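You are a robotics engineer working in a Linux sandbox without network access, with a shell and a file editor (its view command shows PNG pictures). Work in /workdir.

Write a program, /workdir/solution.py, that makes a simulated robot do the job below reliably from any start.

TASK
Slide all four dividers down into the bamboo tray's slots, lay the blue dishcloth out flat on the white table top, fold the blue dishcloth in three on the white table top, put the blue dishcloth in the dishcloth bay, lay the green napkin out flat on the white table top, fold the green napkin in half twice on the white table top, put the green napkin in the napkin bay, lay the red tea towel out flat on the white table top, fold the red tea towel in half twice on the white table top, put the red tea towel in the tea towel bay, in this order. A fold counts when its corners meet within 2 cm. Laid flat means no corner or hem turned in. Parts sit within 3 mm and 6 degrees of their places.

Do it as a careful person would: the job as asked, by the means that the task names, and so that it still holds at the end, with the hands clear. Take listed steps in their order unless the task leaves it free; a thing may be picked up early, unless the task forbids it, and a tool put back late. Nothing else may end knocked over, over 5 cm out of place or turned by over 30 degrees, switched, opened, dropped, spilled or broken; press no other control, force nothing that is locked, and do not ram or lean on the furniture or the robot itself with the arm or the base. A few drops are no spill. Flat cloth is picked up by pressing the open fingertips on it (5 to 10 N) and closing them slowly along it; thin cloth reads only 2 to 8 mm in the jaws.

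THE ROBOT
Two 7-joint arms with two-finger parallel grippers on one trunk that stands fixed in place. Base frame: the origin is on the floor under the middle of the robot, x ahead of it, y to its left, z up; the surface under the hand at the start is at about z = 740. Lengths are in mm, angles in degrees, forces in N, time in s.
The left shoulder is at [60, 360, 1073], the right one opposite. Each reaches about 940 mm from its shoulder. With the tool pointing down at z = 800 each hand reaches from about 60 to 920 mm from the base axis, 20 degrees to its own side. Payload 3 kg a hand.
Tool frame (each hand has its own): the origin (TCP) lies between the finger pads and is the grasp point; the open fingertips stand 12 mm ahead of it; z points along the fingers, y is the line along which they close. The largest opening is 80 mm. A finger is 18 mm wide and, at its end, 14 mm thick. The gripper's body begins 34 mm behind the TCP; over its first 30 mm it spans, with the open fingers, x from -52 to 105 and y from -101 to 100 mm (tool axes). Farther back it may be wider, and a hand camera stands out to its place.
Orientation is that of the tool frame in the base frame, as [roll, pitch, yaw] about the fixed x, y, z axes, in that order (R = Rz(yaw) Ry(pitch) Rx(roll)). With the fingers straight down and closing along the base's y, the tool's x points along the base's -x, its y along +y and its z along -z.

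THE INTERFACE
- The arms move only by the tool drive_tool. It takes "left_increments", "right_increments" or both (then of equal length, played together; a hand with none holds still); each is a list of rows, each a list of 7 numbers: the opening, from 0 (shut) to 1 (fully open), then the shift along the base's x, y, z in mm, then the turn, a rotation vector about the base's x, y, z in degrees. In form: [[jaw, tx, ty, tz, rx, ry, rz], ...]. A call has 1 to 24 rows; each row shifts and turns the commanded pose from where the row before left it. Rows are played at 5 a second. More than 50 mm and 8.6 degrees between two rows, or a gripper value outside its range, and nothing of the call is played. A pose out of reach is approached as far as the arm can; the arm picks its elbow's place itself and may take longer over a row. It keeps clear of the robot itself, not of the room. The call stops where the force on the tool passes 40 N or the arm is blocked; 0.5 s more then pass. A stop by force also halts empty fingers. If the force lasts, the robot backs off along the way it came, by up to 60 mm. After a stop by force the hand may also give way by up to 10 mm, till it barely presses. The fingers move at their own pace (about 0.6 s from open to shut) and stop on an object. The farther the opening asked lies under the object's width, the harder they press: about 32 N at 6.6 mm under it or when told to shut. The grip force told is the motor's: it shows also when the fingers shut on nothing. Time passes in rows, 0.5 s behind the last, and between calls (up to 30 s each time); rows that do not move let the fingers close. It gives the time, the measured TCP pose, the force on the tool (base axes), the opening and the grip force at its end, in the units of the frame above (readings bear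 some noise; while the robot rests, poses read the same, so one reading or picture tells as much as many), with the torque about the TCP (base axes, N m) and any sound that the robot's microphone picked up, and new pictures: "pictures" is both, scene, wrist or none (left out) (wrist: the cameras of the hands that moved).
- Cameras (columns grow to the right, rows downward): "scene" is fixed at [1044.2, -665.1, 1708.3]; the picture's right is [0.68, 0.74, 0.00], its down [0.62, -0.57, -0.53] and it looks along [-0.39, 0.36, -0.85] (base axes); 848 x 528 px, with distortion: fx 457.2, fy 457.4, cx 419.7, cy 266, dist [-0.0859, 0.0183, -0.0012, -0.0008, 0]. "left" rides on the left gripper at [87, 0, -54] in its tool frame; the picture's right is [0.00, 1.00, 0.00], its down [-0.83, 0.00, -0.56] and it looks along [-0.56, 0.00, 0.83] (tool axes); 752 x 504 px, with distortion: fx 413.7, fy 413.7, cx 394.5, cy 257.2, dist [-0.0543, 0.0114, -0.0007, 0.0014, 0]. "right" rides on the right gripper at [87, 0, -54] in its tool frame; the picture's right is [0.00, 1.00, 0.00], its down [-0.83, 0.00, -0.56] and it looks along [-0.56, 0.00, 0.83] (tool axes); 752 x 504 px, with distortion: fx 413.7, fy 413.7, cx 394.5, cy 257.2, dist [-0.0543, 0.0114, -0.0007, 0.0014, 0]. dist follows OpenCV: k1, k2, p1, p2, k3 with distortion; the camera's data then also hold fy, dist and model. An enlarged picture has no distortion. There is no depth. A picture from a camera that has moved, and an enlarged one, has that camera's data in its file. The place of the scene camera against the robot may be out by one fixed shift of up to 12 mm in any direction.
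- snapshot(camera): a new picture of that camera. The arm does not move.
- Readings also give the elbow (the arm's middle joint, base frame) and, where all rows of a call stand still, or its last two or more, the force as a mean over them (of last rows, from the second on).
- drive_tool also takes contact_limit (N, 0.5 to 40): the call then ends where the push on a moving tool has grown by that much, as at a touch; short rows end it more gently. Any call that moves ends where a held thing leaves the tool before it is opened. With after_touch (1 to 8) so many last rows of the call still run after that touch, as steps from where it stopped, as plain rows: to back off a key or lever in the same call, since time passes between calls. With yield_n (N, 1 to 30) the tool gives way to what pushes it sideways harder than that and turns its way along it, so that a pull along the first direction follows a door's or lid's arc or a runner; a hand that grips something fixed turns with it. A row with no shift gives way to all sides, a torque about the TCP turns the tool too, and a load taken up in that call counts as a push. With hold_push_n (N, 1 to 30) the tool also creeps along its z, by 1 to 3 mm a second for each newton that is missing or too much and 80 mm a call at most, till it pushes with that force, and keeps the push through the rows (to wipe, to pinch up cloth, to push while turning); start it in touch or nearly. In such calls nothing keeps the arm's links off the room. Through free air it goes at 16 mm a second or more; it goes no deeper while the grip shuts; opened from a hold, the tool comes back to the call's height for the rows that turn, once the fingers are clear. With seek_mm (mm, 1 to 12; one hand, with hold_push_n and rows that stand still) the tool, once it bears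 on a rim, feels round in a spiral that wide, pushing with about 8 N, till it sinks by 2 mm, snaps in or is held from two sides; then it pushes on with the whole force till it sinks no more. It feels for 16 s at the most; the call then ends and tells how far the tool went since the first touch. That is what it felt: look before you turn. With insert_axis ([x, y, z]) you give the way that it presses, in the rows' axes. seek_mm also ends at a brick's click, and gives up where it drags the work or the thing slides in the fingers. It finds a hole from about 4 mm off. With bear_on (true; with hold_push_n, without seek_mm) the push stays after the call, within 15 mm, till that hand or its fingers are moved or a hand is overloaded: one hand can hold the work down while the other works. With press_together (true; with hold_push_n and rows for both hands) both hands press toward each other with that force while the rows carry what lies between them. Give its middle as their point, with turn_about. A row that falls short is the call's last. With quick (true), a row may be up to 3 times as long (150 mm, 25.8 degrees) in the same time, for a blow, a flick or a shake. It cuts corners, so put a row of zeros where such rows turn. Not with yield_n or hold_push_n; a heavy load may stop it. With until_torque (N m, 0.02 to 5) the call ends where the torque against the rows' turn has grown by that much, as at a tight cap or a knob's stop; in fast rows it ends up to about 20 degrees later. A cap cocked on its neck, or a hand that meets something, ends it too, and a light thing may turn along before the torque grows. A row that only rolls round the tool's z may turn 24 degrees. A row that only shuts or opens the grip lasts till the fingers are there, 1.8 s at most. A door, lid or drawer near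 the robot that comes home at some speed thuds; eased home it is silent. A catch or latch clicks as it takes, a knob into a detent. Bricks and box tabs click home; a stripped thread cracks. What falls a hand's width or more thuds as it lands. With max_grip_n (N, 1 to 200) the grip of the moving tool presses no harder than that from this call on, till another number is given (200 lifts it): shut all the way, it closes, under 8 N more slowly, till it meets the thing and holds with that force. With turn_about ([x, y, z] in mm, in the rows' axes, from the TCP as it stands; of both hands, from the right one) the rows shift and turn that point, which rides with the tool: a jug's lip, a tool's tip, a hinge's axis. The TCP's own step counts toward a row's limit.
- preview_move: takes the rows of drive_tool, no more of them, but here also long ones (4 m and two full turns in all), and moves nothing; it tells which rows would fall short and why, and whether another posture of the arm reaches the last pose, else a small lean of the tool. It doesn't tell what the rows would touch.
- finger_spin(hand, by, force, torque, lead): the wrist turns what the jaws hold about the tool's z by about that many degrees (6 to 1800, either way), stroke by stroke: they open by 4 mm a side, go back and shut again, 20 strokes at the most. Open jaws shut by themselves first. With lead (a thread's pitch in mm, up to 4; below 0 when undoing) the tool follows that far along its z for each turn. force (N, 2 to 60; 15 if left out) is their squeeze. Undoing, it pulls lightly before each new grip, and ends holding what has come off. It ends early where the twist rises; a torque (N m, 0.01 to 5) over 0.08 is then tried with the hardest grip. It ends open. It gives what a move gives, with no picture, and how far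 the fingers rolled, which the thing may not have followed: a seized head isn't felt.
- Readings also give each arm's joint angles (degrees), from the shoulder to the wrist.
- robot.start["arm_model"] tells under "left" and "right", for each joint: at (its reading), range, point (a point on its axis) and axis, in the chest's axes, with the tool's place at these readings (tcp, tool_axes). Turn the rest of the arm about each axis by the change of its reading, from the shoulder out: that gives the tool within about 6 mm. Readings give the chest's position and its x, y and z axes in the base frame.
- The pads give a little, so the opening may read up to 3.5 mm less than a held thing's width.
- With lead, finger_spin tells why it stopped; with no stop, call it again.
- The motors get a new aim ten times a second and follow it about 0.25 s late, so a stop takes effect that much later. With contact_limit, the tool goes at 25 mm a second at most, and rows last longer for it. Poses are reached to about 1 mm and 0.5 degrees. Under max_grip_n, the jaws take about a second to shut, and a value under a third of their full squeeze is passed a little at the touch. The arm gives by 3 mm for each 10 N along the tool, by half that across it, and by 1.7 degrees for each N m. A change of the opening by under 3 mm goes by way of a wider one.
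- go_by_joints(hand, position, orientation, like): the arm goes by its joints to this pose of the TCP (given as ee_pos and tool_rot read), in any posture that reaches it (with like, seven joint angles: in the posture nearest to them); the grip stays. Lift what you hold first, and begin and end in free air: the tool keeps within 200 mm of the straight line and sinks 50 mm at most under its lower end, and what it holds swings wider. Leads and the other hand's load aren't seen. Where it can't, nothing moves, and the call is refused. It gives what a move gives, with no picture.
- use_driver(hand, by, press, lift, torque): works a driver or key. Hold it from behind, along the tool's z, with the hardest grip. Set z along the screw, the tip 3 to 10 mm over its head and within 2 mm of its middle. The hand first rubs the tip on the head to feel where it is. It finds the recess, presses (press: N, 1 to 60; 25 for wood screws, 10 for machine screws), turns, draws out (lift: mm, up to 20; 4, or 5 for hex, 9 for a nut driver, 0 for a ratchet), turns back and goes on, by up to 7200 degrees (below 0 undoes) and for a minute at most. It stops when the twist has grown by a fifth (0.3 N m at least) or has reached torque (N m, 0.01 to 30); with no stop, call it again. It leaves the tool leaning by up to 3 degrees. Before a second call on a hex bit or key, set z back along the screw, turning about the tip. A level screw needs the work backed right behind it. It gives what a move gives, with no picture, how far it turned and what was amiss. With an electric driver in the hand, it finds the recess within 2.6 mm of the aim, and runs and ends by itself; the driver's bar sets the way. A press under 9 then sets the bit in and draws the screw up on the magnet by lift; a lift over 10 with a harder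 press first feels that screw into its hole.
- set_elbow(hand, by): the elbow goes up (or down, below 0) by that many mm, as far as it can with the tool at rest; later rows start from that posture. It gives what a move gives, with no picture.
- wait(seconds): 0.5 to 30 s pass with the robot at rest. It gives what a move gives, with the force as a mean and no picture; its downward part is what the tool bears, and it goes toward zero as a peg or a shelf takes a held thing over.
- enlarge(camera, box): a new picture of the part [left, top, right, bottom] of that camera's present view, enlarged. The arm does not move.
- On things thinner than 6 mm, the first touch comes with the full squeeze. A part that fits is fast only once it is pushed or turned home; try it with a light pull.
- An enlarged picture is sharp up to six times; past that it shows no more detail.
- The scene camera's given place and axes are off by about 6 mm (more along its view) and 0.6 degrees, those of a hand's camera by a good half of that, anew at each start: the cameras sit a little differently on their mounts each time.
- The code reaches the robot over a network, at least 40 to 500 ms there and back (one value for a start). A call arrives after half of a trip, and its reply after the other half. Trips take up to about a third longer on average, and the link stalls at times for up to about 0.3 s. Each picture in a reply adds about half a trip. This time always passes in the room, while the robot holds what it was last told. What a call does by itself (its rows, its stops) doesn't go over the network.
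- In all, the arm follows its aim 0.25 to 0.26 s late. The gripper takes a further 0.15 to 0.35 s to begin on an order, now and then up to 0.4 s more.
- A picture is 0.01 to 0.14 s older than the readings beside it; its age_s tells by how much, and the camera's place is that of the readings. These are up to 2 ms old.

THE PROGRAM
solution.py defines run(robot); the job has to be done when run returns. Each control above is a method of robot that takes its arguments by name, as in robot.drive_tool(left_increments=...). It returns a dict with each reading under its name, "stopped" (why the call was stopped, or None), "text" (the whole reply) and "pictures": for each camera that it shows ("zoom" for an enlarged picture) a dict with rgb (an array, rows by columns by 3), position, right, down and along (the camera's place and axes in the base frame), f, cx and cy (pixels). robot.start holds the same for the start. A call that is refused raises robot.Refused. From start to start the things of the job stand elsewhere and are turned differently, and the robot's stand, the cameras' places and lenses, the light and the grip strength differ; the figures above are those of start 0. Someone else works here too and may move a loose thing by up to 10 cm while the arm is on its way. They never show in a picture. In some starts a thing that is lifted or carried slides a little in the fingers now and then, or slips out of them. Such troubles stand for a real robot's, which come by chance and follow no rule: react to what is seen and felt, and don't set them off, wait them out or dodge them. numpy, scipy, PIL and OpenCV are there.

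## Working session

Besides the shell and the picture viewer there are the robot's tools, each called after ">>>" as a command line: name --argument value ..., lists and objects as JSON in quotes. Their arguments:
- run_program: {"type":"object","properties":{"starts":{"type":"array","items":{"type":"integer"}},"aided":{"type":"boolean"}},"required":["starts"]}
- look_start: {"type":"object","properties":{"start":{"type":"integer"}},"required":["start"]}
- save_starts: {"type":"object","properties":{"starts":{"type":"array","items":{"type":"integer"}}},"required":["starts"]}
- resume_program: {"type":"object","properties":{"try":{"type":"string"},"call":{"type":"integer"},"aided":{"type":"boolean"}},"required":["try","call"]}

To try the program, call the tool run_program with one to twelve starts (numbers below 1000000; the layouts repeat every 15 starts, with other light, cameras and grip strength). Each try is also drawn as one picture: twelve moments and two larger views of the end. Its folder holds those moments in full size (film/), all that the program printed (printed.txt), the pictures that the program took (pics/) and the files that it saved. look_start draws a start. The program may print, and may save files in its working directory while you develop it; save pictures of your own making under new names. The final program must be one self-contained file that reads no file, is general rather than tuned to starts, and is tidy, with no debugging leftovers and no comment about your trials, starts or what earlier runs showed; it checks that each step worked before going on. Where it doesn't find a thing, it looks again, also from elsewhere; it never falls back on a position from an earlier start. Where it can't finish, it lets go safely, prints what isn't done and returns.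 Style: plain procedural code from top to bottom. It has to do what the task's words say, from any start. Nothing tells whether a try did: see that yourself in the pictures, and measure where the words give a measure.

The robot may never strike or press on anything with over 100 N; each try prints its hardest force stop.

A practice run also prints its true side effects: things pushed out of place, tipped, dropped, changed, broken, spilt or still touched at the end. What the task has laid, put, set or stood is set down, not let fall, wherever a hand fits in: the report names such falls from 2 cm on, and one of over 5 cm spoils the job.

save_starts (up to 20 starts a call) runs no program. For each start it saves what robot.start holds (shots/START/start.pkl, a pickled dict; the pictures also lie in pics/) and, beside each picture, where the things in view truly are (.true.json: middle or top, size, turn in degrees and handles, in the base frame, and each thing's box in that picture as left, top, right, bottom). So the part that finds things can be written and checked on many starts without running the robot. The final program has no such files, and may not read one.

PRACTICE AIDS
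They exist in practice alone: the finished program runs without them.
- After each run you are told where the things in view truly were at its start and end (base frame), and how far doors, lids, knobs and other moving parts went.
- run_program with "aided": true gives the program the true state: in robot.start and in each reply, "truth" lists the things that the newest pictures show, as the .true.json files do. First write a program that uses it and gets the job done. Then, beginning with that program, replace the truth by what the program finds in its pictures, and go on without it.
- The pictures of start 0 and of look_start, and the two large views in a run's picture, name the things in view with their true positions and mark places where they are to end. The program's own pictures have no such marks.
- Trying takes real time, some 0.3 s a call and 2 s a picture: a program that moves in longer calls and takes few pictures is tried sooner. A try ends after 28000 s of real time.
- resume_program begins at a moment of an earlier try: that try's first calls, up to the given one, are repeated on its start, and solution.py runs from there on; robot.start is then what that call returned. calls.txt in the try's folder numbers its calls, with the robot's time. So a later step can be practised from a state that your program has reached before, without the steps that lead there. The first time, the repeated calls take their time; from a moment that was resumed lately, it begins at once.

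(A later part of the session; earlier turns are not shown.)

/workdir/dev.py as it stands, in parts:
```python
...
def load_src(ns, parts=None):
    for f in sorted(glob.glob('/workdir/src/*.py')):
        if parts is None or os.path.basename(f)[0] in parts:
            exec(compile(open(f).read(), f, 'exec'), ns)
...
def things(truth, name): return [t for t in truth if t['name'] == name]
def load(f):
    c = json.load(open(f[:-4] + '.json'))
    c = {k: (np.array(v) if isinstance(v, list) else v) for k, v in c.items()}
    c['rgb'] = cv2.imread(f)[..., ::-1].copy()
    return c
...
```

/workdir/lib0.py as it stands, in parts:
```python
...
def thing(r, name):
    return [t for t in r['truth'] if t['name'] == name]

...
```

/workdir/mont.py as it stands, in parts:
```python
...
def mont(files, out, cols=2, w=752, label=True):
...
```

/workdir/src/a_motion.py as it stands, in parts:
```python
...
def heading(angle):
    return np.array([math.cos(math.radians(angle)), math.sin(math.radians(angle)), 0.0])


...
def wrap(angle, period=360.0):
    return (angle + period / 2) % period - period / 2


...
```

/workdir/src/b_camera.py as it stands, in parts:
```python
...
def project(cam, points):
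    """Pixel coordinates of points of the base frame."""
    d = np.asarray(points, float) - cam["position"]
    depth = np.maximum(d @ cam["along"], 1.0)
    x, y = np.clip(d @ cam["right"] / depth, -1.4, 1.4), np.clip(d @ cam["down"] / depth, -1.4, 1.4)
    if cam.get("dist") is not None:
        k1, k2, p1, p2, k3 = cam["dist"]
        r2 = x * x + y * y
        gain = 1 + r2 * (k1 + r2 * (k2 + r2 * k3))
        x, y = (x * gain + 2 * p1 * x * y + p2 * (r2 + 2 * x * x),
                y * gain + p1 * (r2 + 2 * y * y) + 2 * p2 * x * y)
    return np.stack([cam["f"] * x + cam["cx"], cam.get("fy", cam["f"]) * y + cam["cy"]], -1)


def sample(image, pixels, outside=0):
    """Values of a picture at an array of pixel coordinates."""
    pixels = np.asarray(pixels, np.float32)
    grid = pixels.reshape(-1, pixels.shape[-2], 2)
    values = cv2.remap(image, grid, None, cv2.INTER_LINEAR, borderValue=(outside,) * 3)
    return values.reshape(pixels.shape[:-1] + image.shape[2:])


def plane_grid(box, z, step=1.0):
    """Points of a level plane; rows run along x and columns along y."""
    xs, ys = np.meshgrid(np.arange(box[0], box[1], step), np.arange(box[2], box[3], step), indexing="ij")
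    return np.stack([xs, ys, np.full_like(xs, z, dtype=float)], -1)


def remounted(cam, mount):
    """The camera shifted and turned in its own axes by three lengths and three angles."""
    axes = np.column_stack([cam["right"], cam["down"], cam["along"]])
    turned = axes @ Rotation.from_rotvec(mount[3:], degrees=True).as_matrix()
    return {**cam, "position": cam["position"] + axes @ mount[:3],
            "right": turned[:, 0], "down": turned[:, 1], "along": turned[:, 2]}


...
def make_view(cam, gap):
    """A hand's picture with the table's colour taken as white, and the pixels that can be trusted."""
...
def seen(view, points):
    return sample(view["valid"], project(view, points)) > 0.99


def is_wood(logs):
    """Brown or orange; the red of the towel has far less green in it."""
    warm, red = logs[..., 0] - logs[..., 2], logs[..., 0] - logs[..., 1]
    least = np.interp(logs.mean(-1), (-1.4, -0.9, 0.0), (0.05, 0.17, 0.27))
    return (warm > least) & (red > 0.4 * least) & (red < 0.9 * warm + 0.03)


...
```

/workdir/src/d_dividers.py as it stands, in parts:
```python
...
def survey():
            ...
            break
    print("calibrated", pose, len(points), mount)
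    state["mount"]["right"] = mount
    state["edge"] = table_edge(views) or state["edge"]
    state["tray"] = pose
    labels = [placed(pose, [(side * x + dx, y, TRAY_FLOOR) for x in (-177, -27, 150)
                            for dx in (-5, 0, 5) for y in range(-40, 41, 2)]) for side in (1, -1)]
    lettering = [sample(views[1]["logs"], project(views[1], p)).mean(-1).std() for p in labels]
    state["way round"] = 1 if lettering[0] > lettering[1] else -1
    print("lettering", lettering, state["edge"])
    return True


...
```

View /workdir/tmp/m.png

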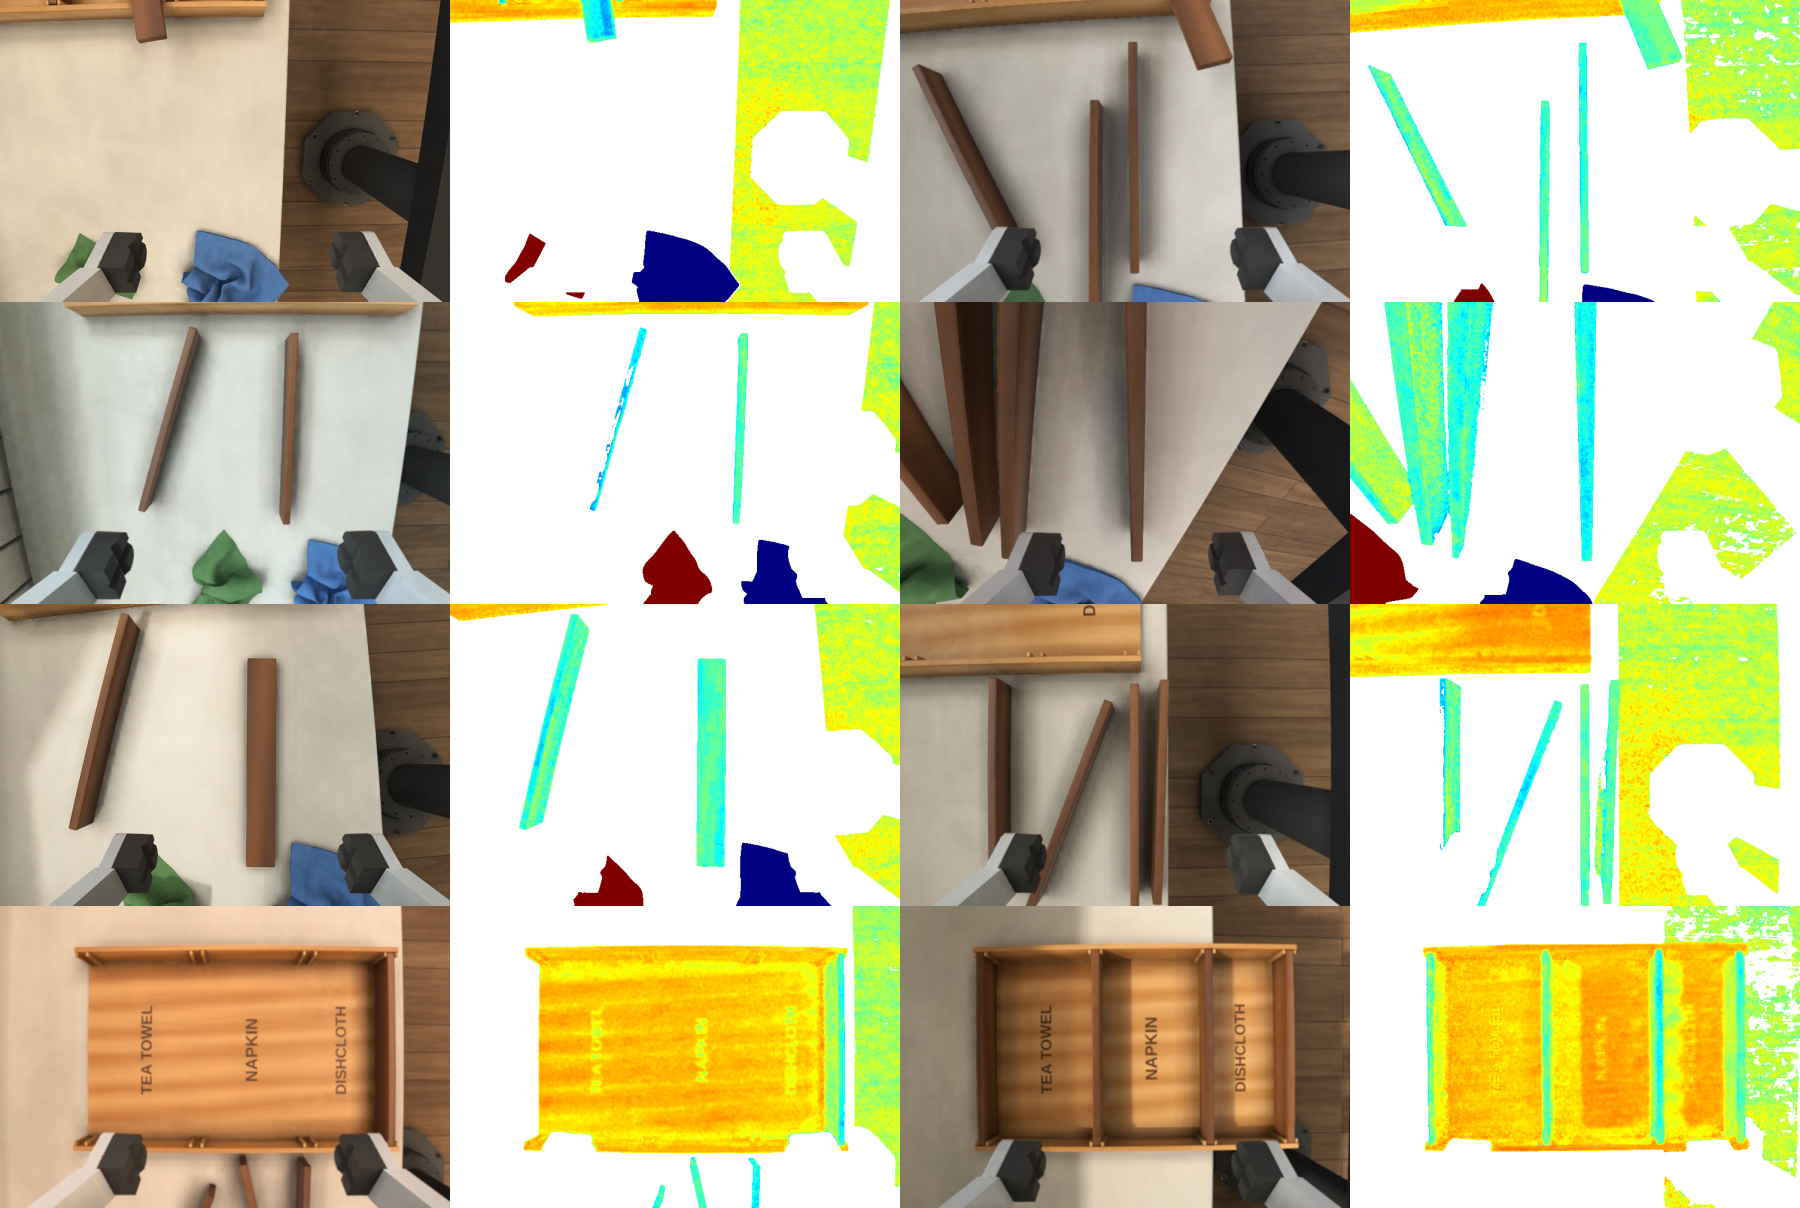

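```bash
cd /workdir && mkdir -p old && cp -r src old/src_a && python3 - <<'E'
s=open('src/b_camera.py').read()
i=s.index('def is_wood')
s=s[:i]+'''def hue_and_depth(logs):
    """The hue (0 is red, 45 orange, 90 yellow) and the depth of a colour, whatever the light on it."""
    red, yellow = logs[..., 0] - logs[..., 1], logs[..., 1] - logs[..., 2]
    return np.degrees(np.arctan2(yellow, red)), np.hypot(red, yellow)


def is_bamboo(logs):
    hue, depth = hue_and_depth(logs)
    return (hue > 47) & (hue < 80) & (depth > 0.3)


def is_walnut(logs):
    hue, depth = hue_and_depth(logs)
    return (hue > 8) & (hue < 44) & (depth > 0.17)


def is_table(logs):
    return (np.ptp(logs, axis=-1) < 0.22) & (logs.mean(-1) > -1.1)


def table_map(views, box, z, step, test):
    """Per point of a level plane, the share of the pictures showing it in which it passes the test; nan if none does."""
    grid = plane_grid(box, z, step)
    votes, count = 0.0, 0.0
    for view in views:
        pixels = project(view, grid)
        shown = sample(view["valid"], pixels) > 0.99
        votes, count = votes + shown * test(sample(view["logs"], pixels)), count + shown
    return np.where(count > 0, votes / np.maximum(count, 1), np.nan)
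'''
open('src/b_camera.py','w').write(s)
E
cat > src/c_wood.py <<'E'


# ---------------------------------------------------------------- finding the tray and the dividers

# A pose is (x, y, z, yaw, pitch, roll), with the thing's own x along its long side.
# A shape is a list of boxes (x0, x1, y0, y1, z0, z1) in the thing's own axes, each with the test for its colour.
TRAY_LENGTH, TRAY_WIDTH, TRAY_FLOOR, TRAY_RIM = 504.0, 316.0, 5.0, 46.0
TRAY = [((-252, 252, -158, 158, 0, 5), is_bamboo), ((-252, 252, -158, -150, 0, 46), is_bamboo),
        ((-252, 252, 150, 158, 0, 46), is_bamboo)]
SLOTS = (-240.5, -113.5, 59.5, 240.0)
DIVIDER_LENGTH, DIVIDER_THICKNESS, DIVIDER_HEIGHT = 299.0, 12.0, 41.0
DIVIDER = [((-149.5, 149.5, -6, 6, -20.5, 20.5), is_walnut)]
ON_TABLE, ANYHOW = [0, 1, 3], [0, 1, 2, 3, 4, 5]


def axes_of(pose):
    return Rotation.from_euler("ZYX", pose[3:6], degrees=True).as_matrix()


def placed(pose, points):
    """Points given in a thing's own axes, in the base frame."""
    return np.asarray(points, float) @ axes_of(pose).T + pose[:3]


def own_axes(pose, points):
    return (np.asarray(points, float) - pose[:3]) @ axes_of(pose)


def distance_to(shape, pose, points):
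    """How far each point is from a thing."""
    own = own_axes(pose, points)
    return np.min([np.linalg.norm(own - np.clip(own, box[::2], box[1::2]), axis=-1) for box, _ in shape], 0)


def slot_offset(n):
    return SLOTS[n] * state["way round"]


def tray_shape():
    """The tray with the dividers that sit in it."""
    return TRAY + [((slot_offset(n) - 6, slot_offset(n) + 6, -149.5, 149.5, 5, 46), is_walnut) for n in state["filled"]]


def outline_points(shape, k, eye):
    """Points on the edges of box k that are outlines from the eye: (places, edge directions, the box's middle there)."""
    limits = np.reshape(shape[k][0], (3, 2)).astype(float)
    found = []
    for a in range(3):
        b, c = (a + 1) % 3, (a + 2) % 3
        length = limits[a, 1] - limits[a, 0]
        for i, j in ((0, 0), (0, 1), (1, 0), (1, 1)):
            facing = [(eye[m] - limits[m, n]) * (2 * n - 1) > 0 for m, n in ((b, i), (c, j))]
            if facing[0] != facing[1] and length > 10:
                for t in np.linspace(limits[a, 0] + 3.5, limits[a, 1] - 3.5, int(max(5, length / 10))):
                    p, middle = np.zeros(3), limits.mean(1)
                    p[[a, b, c]], middle[a] = (t, limits[b, i], limits[c, j]), t
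                    found.append((p, np.eye(3)[a], middle))
    found = np.array(found)
    for box, _ in shape[:k] + shape[k + 1:]:
        with np.errstate(divide="ignore", invalid="ignore"):
            hits = (np.reshape(box, (3, 2)).T[:, None] + [[[-1.5]], [[1.5]]] - eye) / (found[:, 0] - eye)
        found = found[~(hits.min(0).max(1) < np.minimum(hits.max(0).min(1), 1.0))]
    return found[:, 0], found[:, 1], found[:, 2]


def measure_outline(view, shape, k, pose, reach):
    """Where the colour of box k ends near its expected outline: model points, their pixels, and the outward normals."""
    points, directions, middles = outline_points(shape, k, own_axes(pose, view["position"]))
    if not len(points):
        return np.zeros((0, 3)), np.zeros((0, 2)), np.zeros((0, 2))
    pixel = project(view, placed(pose, points))
    along = project(view, placed(pose, points + directions)) - pixel
    along /= np.maximum(np.linalg.norm(along, axis=1, keepdims=True), 1e-9)
    normal = along[:, ::-1] * [1, -1]
    normal *= np.sign(((pixel - project(view, placed(pose, middles))) * normal).sum(1, keepdims=True))
    offsets = np.arange(-reach - 4, reach + 4.1, 0.5)
    lines = pixel[:, None] + offsets[None, :, None] * normal[:, None]
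    colour = np.mean([sample(view["colour"], lines + m * along[:, None], 1) for m in (-2, -1, 0, 1, 2)], 0)
    usable, logs = sample(view["valid"], lines) > 0.99, np.log(colour)
    inside = shape[k][1](logs)
    edge = usable[:, :-16] & usable[:, 16:] & (inside[:, :-16] | inside[:, 3:-13]) & ~inside[:, 16:]
    step = np.linalg.norm(np.sqrt(colour[:, 6:-10]) - np.sqrt(colour[:, 10:-6]), axis=-1)
    strength = step * edge * (1 - 0.5 * (offsets[8:-8] / reach) ** 2)
    kept, best = np.flatnonzero(strength.max(1) > 0.04), strength.argmax(1)
    window = colour[kept[:, None], best[kept, None] + np.arange(3, 14)]
    change = window[:, :1] - window[:, -1:]
    share = np.clip(((window - window[:, -1:]) * change).sum(2) / np.maximum((change ** 2).sum(2), 1e-9), 0, 1)
    shifts = offsets[best[kept] + 3] + 0.5 * (share.sum(1) - 0.5)
    return points[kept], pixel[kept] + shifts[:, None] * normal[kept], normal[kept]


def fit_outline(views, shape, pose, reaches, free=ON_TABLE, calibrate=False):
    """Refine a pose on the pictures' edges. Gives the pose, the edge points that agree, and the camera's mount."""
    start, free = np.r_[pose, np.zeros(6)], list(free) + list(range(6, 12)) * calibrate
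    spread = np.array([20, 20, 10, 5, 5, 8, 2, 2, 2, 0.3, 0.3, 0.3])[free]
    best = start

    def changed(steps):
        values = start.copy()
        values[free] += steps * spread
        return values

    def mounted(values):
        return [remounted(v, values[6:]) for v in views] if calibrate else views

    def misses(steps):
        values = changed(steps)
        parts = [((project(v, placed(values, points)) - pixels) * normals).sum(1)
                 for v, (points, pixels, normals) in zip(mounted(values), edges)]
        return np.concatenate(parts + [steps])

    steps = np.zeros(len(free))
    for reach in reaches:
        edges = [[np.concatenate(part) for part in
                  zip(*[measure_outline(v, shape, k, best, reach) for k in range(len(shape))])] for v in mounted(best)]
        if free:
            steps = optimize.least_squares(misses, steps, loss="cauchy", f_scale=reach / 3, ftol=1e-3, xtol=1e-3).x
            best = changed(steps)
    points = np.concatenate([e[0] for e in edges])
    return best[:6], points[np.abs(misses(steps)[:len(points)]) < 1.2], best[6:]


def best_rectangle(score, box, step, length, width, rim, bearings):
    """The pose at which a rectangle covers the most of the score while its rim covers the least."""
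    half = int((math.hypot(length, width) / 2 + rim) / step) + 1
    xs, ys = np.meshgrid(*[np.arange(-half, half + 1) * step] * 2, indexing="ij")
    best = (-np.inf, None)
    for angle in bearings:
        u = heading(angle)
        beyond = np.maximum(np.abs(xs * u[0] + ys * u[1]) - length / 2, np.abs(ys * u[0] - xs * u[1]) - width / 2)
        inside = np.clip(0.5 - beyond / step, 0, 1)
        ring = np.clip(0.5 - (beyond - rim) / step, 0, 1) - inside
        kernel = inside / inside.sum() - 0.5 * ring / ring.sum()
        response = cv2.filter2D(np.float32(score), -1, np.float32(kernel), borderType=cv2.BORDER_CONSTANT)
        i, j = np.unravel_index(response.argmax(), response.shape)
        if response[i, j] > best[0]:
            best = (response[i, j], np.array([box[0] + i * step, box[2] + j * step, TABLE, angle, 0, 0]))
    return best


def table_edge(views):
    """The x of the table's near edge, or None."""
    box = (330, 700, -700, 700)
    white = table_map(views, box, TABLE, 2, is_table)
    dark, pale = white < 0.3, white > 0.7
    rise = (dark[:-6] & dark[2:-4] & pale[4:-2] & pale[6:]).sum(1)
    return box[0] + 2 * (np.convolve(rise, np.ones(2), "same").argmax() + 3.0) if rise.max() > 40 else None


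def search_tray(views):
    """The tray's rough pose from its colour, or None."""
    box = (150, 1150, -950, 50)
    score = np.nan_to_num(2 * table_map(views, box, TABLE + 20, 8, lambda logs: is_bamboo(logs) | is_walnut(logs)) - 1)
    score[:int((state["edge"] + 10 - box[0]) / 8)] = 0
    value, pose = best_rectangle(score, box, 8, TRAY_LENGTH, TRAY_WIDTH + 10, 30, np.arange(-39, 40, 3.0))
    return pose if value > 0.45 else None


def tray_is_pinned(points):
    """Whether the edge points found fix the tray both lengthwise and across."""
    across = (np.abs(points[:, 1]) > 157).sum()
    return (np.abs(points[:, 1]) < 149).sum() >= 20 and across >= 25


def inside_tray(points, margin=0.0):
    own = own_axes(state["tray"], points)
    return (np.abs(own[..., 0]) < TRAY_LENGTH / 2 + margin) & (np.abs(own[..., 1]) < TRAY_WIDTH / 2 + margin)


def bars(cells, width, step):
    """The middles and bearings of bars of a divider's length and of this width that the points fill."""
    if len(cells) < 100:
        return []
    origin = cells.mean(0)
    cells = cells - origin
    half = int(np.linalg.norm(cells, axis=1).max()) + width
    counts = np.array([np.bincount(np.int32(cells @ heading(a + 90) + half + 0.5), minlength=2 * half + 2)
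                       for a in np.arange(180) + 0.37], float)
    kernel = np.r_[[-0.06 * width] * 5, 0, 0, np.ones(width - 1), 0, 0, [-0.06 * width] * 5]
    response = ndimage.convolve1d(counts, kernel, axis=1) * step * step / (width * DIVIDER_LENGTH)
    peaks = np.argwhere((response == ndimage.maximum_filter(response, (9, 15))) & (response > 0.25))
    found = []
    for angle, offset in sorted(peaks, key=lambda k: -response[tuple(k)])[:7]:
        u, v = heading(angle + 0.37), heading(angle + 90.37)
        along = cells[np.abs(cells @ v - (offset - half)) < width / 2] @ u
        filled = np.convolve(np.bincount(np.int32(along - along.min())), np.ones(int(DIVIDER_LENGTH)))
        middle = along.min() + np.flatnonzero(filled >= 0.99 * filled.max()).mean() + 1 - DIVIDER_LENGTH / 2
        found.append((origin + middle * u + (offset - half) * v, angle + 0.37))
    return found


def spine(pose):
    return placed(pose, [(x, 0, 0) for x in range(-140, 141, 10)])


def best_dividers(views, guesses, reaches, free, known):
    """Those guesses that the pictures bear out once they are refined, the best first."""
    rated = []
    for guess in guesses:
        pose, points, _ = fit_outline(views, DIVIDER, guess, reaches, free)
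        shown = np.concatenate([seen(v, spine(pose)) for v in views])
        walnut = np.concatenate([is_walnut(sample(v["logs"], project(v, spine(pose)))) for v in views])
        if shown.sum() >= 15 and walnut[shown].mean() > 0.8 and len(points) > 0.8 * shown.sum():
            rated.append((len(points), pose))
    found = []
    for _, pose in sorted(rated, key=lambda r: -r[0]):
        others = [(DIVIDER, other) for other in known + found] + [(tray_shape(), state["tray"])]
        if all((distance_to(shape, where, spine(pose)) < 2).mean() < 0.2 for shape, where in others):
            found.append(pose)
    return found


def standing_dividers(views, box):
    """The dividers that stand on the table within the box (x0, x1, y0, y1)."""
    box = (max(box[0], state["edge"] - 2), *box[1:])
    grid = plane_grid(box, TABLE + DIVIDER_HEIGHT / 2, 2.0)
    layers = np.array([table_map(views, box, TABLE + z, 2.0, is_walnut) for z in (12, 37)])
    solid = ~(layers < 0.9).any(0) & np.isfinite(layers).any(0) & ~inside_tray(grid, 5)
    guesses = [np.r_[middle, angle, 0, 0] for middle, angle in bars(grid[solid], 12, 2.0)]
    return best_dividers(views, guesses, (5, 2), ON_TABLE, [])


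def stray_dividers(views, box, standing):
    """The dividers that lie or lean anywhere within the box, on the table or the tray."""
    guesses = []
    for z in (8, 24, 40, 56):
        grid = plane_grid(box, TABLE + z, 3.0)
        solid = (table_map(views, box, TABLE + z, 3.0, is_walnut) > 0.9) & ((grid[..., 0] > state["edge"]) | inside_tray(grid))
        cells = grid[solid]
        for shape, pose in [(DIVIDER, other) for other in standing] + [(tray_shape()[3:], state["tray"])]:
            if shape and len(cells):
                cells = cells[distance_to(shape, pose, at(np.zeros(2), TABLE + 25) + cells * [1, 1, 0]) > 6]
        for width, roll in ((12, 0), (36, 90)):
            guesses += [np.r_[middle, angle, 0, roll] for middle, angle in bars(cells, width, 3.0)[:2]]
    return best_dividers(views, guesses, (14, 7, 3, 2), ANYHOW, standing)
E
cat > t1.py <<'E'
import dev, cv2, numpy as np, glob, json, time, sys, re
dev.load_src(globals(), 'abc')
np.set_printoptions(precision=1, suppress=True, linewidth=200); cv2.setNumThreads(1)
for s in (15,16,17,18,19,21,22,23,25,26,27,28):
    fs=sorted(glob.glob(f'runs/007_start{s}/pics/*_right.png'))
    vs=[make_view(dev.load(f),80) for f in fs[:10]]
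    t0=time.process_time(); state['filled']=[]; state['way round']=1
    state['edge']=table_edge(vs[1:2]); 
    p=search_tray(vs[3:4]); 
    pose,pts,_=fit_outline(vs[3:4],TRAY,p,(16,6))
    pose3,pts3,m=fit_outline(vs[2:6],TRAY,pose,(14,8,4,2),calibrate=True)
    print(s,state['edge'],pose3,len(pts3),m,'cpu %.1f'%(time.process_time()-t0))
    vs=[remounted(v,m) for v in vs]
    state['tray']=pose3
    tr=dev.things(json.load(open(f'shots/{s%15}/pics/000_scene.true.json'))['things'],'tray divider')
    d0=min(tr,key=lambda t:t['centre'][0])['centre']
    for use,box in ((vs[6:8],(0,1100,-500,250)),(vs[9:10],(d0[0]-130,d0[0]+130,d0[1]-220,d0[1]+220))):
        t0=time.process_time()
        ds=standing_dividers(use,box)
        out=[]
        for d in ds:
            t=min(tr,key=lambda t:np.linalg.norm(t['centre'][:2]-d[:2]))
            out.append(str(np.r_[d[:2]-t['centre'][:2],wrap(d[3]-t['yaw'],180)])+str(len(fit_outline(use,DIVIDER,d,(2,),[])[1])))
        print('   ',' '.join(out),'cpu %.1f'%(time.process_time()-t0))
E
python3 t1.py
```

```text
15 462.0 [ 752.3 -554.6  740.     0.1    0.     0. ] 394 [-0.9  0.4 -4.8  0.1 -0.  -0.1] cpu 0.5
    [0.6 1.  0.1]148 [ 0.3  0.1 -0.4]148 [-0.2  0.2 -0.4]130 [ 0.7 -0.   0.2]130 cpu 0.3
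    [ 0.2 -0.1 -0.4]69 [-0.3  0.2 -0.2]68 cpu 0.1
16 462.0 [ 752.5 -555.3  740.     0.1    0.     0. ] 441 [-1.1 -2.  -0.8 -0.2  0.2 -0. ] cpu 0.4
    [1.3 0.  0.6]155 [ 0.7  0.3 -0.3]150 [ 0.7 -0.2  0.5]140 [1.  0.9 0. ]129 cpu 0.2
    [ 0.7  0.  -0.3]75 [ 0.7 -0.3  0.5]68 [ 1.7 -6.5  0.4]36 cpu 0.1
17 462.0 [ 751.6 -554.8  740.     0.2    0.     0. ] 433 [-2.2  2.1  0.9  0.4 -0.  -0.1] cpu 0.5
    [0.4 0.6 0.2]154 [ 0.1  0.4 -0.1]142 [-0.6 -0.1 -0.3]138 [-0.1 -0.1 -0.1]143 cpu 0.2
    [ 0.1  0.2 -0.2]77 [-0.4  0.1 -0.3]63 cpu 0.1
18 462.0 [ 751.3 -456.3  740.    -0.4    0.     0. ] 390 [1.8 0.6 1.8 0.2 0.  0.4] cpu 0.5
    [-0.7  0.1 -0.4]142 [-1.5  0.9 -0.3]137 [-0.  -1.2 -0.4]132 [ 0.3 -0.5 -1. ]102 cpu 0.3
    [-1.4 -0.9 -0.3]68 [-0.8 -1.3 -0.6]66 cpu 0.1
19 462.0 [ 750.9 -454.4  740.    -0.2    0.     0. ] 432 [ 1.7 -1.6 -3.1 -0.1  0.1  0.4] cpu 0.5
    [-1.8  1.6 -0.4]156 [ 0.1  0.4 -0.4]146 [-1.  -0.2 -0.5]136 [-1.5 -1.1 -0.1]123 cpu 0.3
    [-2.1  1.1 -0.3]68 cpu 0.1
21 456.0 [ 750.8 -453.1  740.    -0.2    0.     0. ] 420 [-0.4 -0.3 -0.4 -0.5  0.2 -0.2] cpu 0.8
    [-1.  -0.1 -0.4]124 [-1.  -0.2 -0.3]120 [-1.1  5.1 -0.3]110 [-2.2  4.8 -0.3]97 cpu 0.3
    [-1.4  0.9 -0.3]78 [-2.1  0.8 -0.5]68 [-15.4  48.5  -0.5]49 cpu 0.1
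22 454.0 [ 750.  -504.7  740.    -0.1    0.     0. ] 437 [ 2.5  2.6  0.9 -0.1 -0.3 -0.2] cpu 0.5
    [-1.2  0.5 -0.4]156 [-1.4  0.3  0.3]155 [-1.1  0.3 -0.1]123 [-1.2  0.4 -0.3]115 cpu 0.3
    [-1.   0.9 -0.4]68 [ -2.1 -16.8   0.3]49 cpu 0.1
23 452.0 [ 752.6 -555.1  740.     0.2    0.     0. ] 411 [-0.6  2.1  9.9 -0.1  0.1  0.1] cpu 0.6
    [ 0.9 -0.1  0.1]154 [ 0.9 -0.1 -0.3]150 [ 0.9 -0.2  0.2]144 [ 1.1 -0.3  0.4]123 cpu 0.3
    [ 1.1 -0.3 -0.3]76 [ 1.1 -0.6  0.4]66 cpu 0.1
25 460.0 [ 752.2 -454.4  740.     0.2    0.     0. ] 400 [-1.2 -2.3  0.9 -0.   0.  -0.3] cpu 0.5
    [0.1 0.  0.4]148 [-0.2 -0.5  0.1]145 [-0.6 -0.4  0.6]139 [ 0.1  0.6 -0.3]111 cpu 0.3
    [-0.4  0.6 -0. ]71 [-0.8  0.2  0.5]68 cpu 0.1
26 456.0 [ 751.3 -454.1  740.     0.     0.     0. ] 438 [-0.7 -0.6  2.6 -0.3  0.2  0.2] cpu 0.5
    [-1.1  3.5  0.2]141 [0.2 3.6 0.1]120 [0.1 0.9 0. ]124 [1.  2.  0.3]106 cpu 0.3
    [-0.3  2.2  0.2]68 [  0.6 -21.6  -0.1]49 [  0.7 -18.1   0. ]48 cpu 0.2
27 462.0 [ 752.6 -554.8  740.    -0.2    0.     0. ] 447 [-4.4 -1.7 -2.4 -0.2 -0.2  0.3] cpu 0.6
    [ 0.6 -0.1  0.1]150 [1.2 0.3 0. ]142 [ 0.3 -1.  -0.4]142 [ 0.3  0.6 -0.5]137 cpu 0.4
    [ 1.3 -0.1  0.1]75 [ 0.1 -0.3 -0.5]68 [ -1.5 -24.3   0. ]43 cpu 0.1
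28 458.0 [ 751.6 -455.7  740.    -0.3    0.     0. ] 435 [ 1.4 -3.8 -3.  -0.5 -0.3  0.2] cpu 0.6
    [-0.8 -2.4 -0.1]126 [-1.6 -0.7 -0.5]101 [-0.6 -0.2  0.1]96 [-0.9  1.4  0.1]74 cpu 0.3
    [-0.6 -0.2 -0.5]59 [-0.6  7.2 -0.7]53 [-23.3 -58.1   0.1]40 cpu 0.1
```

```bash
cd /workdir && cat > t3.py <<'E'
import dev, cv2, numpy as np, glob, json, time, sys, re, mont
dev.load_src(globals(), 'abc')
np.set_printoptions(precision=1, suppress=True, linewidth=200); cv2.setNumThreads(1)
ims=[]
for s,sel,filled in ((16,[-3,-2,-1],[0,1,2]),(18,[11,12,13],[]),(23,[14,15,16],[0]),(26,[11,12,13],[]),(27,[23,24,25],[0,1])):
    fs=sorted(glob.glob(f'runs/007_start{s}/pics/*_right.png'))
    m=np.array(re.findall(r'\[(.*?)\]',open(f'runs/007_start{s}/notes.txt').readline())[2].split(),float)
    if s==16: sel=[-4,-3,-2]
    vs=[remounted(make_view(dev.load(fs[k]),80),m) for k in sel]
    state.update({'filled':filled,'way round':1,'edge':460})
    t0=time.process_time()
    p=search_tray(vs[2:3]); state['tray'],pts,_=fit_outline(vs[2:3],tray_shape(),p,(16,6,2))
    print(s,state['tray'],len(pts),tray_is_pinned(pts))
    y=state['tray'][1]
    st=standing_dividers(vs,(0,1100,y+50,y+750)); print('  standing',np.array(st)[:,[0,1,3]].round(0).tolist() if st else [])
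    sr=stray_dividers(vs,(300,1100,y-250,y+650),st)
    for p in sr: print('  stray',p,len(fit_outline(vs,DIVIDER,p,(2,),[])[1]))
    print('  cpu',time.process_time()-t0)
    for v in vs:
        im=v['rgb'][...,::-1].copy()
        for p,c in [(p,(0,255,0)) for p in st]+[(p,(0,0,255)) for p in sr]:
            for u in project(v,placed(p,outline_points(DIVIDER,0,own_axes(p,v['position']))[0])): cv2.circle(im,tuple(int(a) for a in u),2,c,-1)
        ims.append(im)
mont.mont(ims,'tmp/m.png',3,500)
E
python3 t3.py
```

```text
Traceback (most recent call last):
  File "/workdir/t3.py", line 12, in <module>
    p=search_tray(vs[2:3]); state['tray'],pts,_=fit_outline(vs[2:3],tray_shape(),p,(16,6,2))
                                                ~~~~~~~~~~~^^^^^^^^^^^^^^^^^^^^^^^^^^^^^^^^^
  File "/workdir/src/c_wood.py", line 115, in fit_outline
    zip(*[measure_outline(v, shape, k, best, reach) for k in range(len(shape))])] for v in mounted(best)]
          ~~~~~~~~~~~~~~~^^^^^^^^^^^^^^^^^^^^^^^^^^
  File "/workdir/src/c_wood.py", line 68, in measure_outline
    points, directions, middles = outline_points(shape, k, own_axes(pose, view["position"]))
                                                           ~~~~~~~~^^^^^^^^^^^^^^^^^^^^^^^^
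  File "/workdir/src/c_wood.py", line 26, in own_axes
    return (np.asarray(points, float) - pose[:3]) @ axes_of(pose)
            ~~~~~~~~~~~~~~~~~~~~~~~~~~^~~~~~~~~~
TypeError: unsupported operand type(s) for -: 'float' and 'NoneType'
```

View /workdir/tmp/m.png

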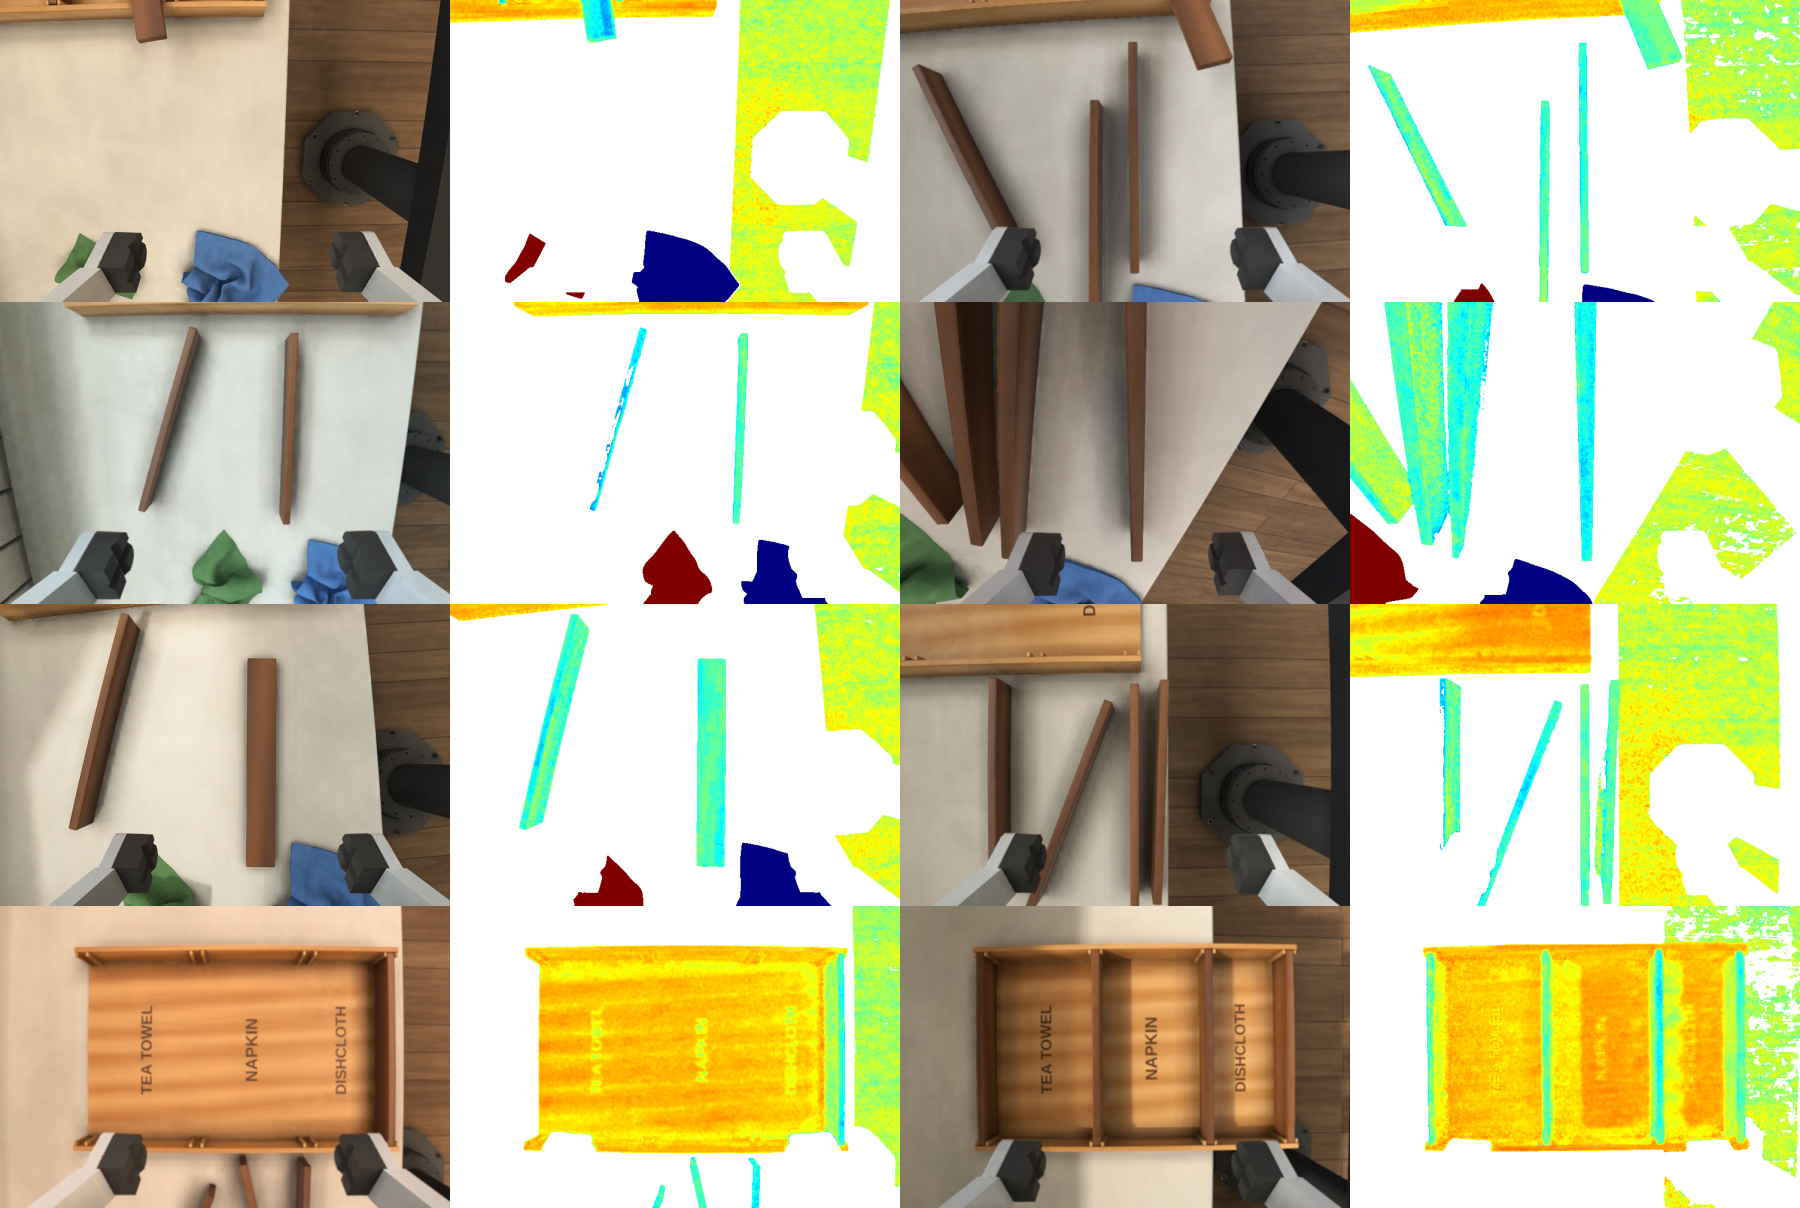

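```bash
cd /workdir && python3 - <<'E'
s=open('t3.py').read()
s=s.replace("    if s==16: sel=[-4,-3,-2]\n","""    P=np.array([json.load(open(f[:-4]+'.json'))['position'] for f in fs])
    k=[k for k in range(9,len(fs)-2) if abs(P[k,0]-540)<10 and P[k+1,0]>640 and P[k+2,1]<-400 and P[k,2]>1160 and P[k+1,1]>-400][-1 if s in (16,27) else 0]
    sel=[k,k+1,k+2]
""")
open('t3.py','w').write(s)
E
python3 t3.py
```

```text
16 [ 757.3 -557.   740.     0.2    0.     0. ] 177 True
  standing []
  stray [ 688.4 -497.8  776.5   98.7  -10.2   91.3] 104
  stray [ 465.9 -590.6  706.3   88.3   -3.2   31.7] 66
  stray [ 502.7 -567.3  764.4   86.6   -5.8   30. ] 15
  stray [ 695.6 -508.1  722.3   98.7  -15.1   15. ] 42
  cpu 4.135491654
18 [ 751.1 -455.8  740.    -0.2    0.     0. ] 125 True
  standing [[614.0, -92.0, 88.0], [669.0, -20.0, 87.0], [839.0, -93.0, 115.0]]
  stray [ 547.2 -336.5  780.5  102.6  -14.    83.4] 85
  stray [ 476.6 -520.3  799.    90.     0.2   89.4] 35
  stray [ 453.  -546.6  765.1   90.4    0.7   89.9] 29
  cpu 4.136237462
23 [ 753.3 -555.3  740.     0.1    0.     0. ] 127 True
  standing [[676.0, -210.0, 90.0], [870.0, -225.0, 71.0]]
  stray [ 496.8 -560.4  761.4   90.7    0.9   31.7] 35
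  stray [ 631.7 -564.9  752.3   88.6   -1.5   18.6] 58
  stray [ 648.4 -554.3  786.1   87.    -6.9    0.5] 36
  cpu 3.914294236
26 [ 750.1 -454.4  740.    -0.3    0.     0. ] 125 True
  standing [[643.0, -95.0, 89.0], [675.0, -110.0, 90.0], [757.0, -123.0, 111.0]]
  stray [ 519.4 -237.3  778.8   91.    13.   -92.6] 102
  stray [ 513.4 -240.2  768.8   91.2   13.3  -25.4] 70
  stray [ 470.  -517.5  790.8   90.3    0.6   89.9] 30
  stray [ 476.3 -519.5  799.8   90.3    0.6   89.8] 30
  cpu 5.971312104999999
27 [ 755.  -554.3  740.    -0.2    0.     0. ] 151 True
  standing [[851.0, -221.0, 72.0]]
  stray [ 635.7 -148.   746.4   85.1    0.4   89. ] 163
  stray [ 639.9 -147.8  758.2   85.1    0.   -40.2] 108
  stray [ 623.3 -147.5  732.    85.1    0.4   -5.8] 91
  stray [ 472.4 -579.4  721.6   87.6   -3.2   32.4] 70
  stray [ 633.4 -157.3  779.7   85.     0.1   14.9] 56
  cpu 5.164234849
```

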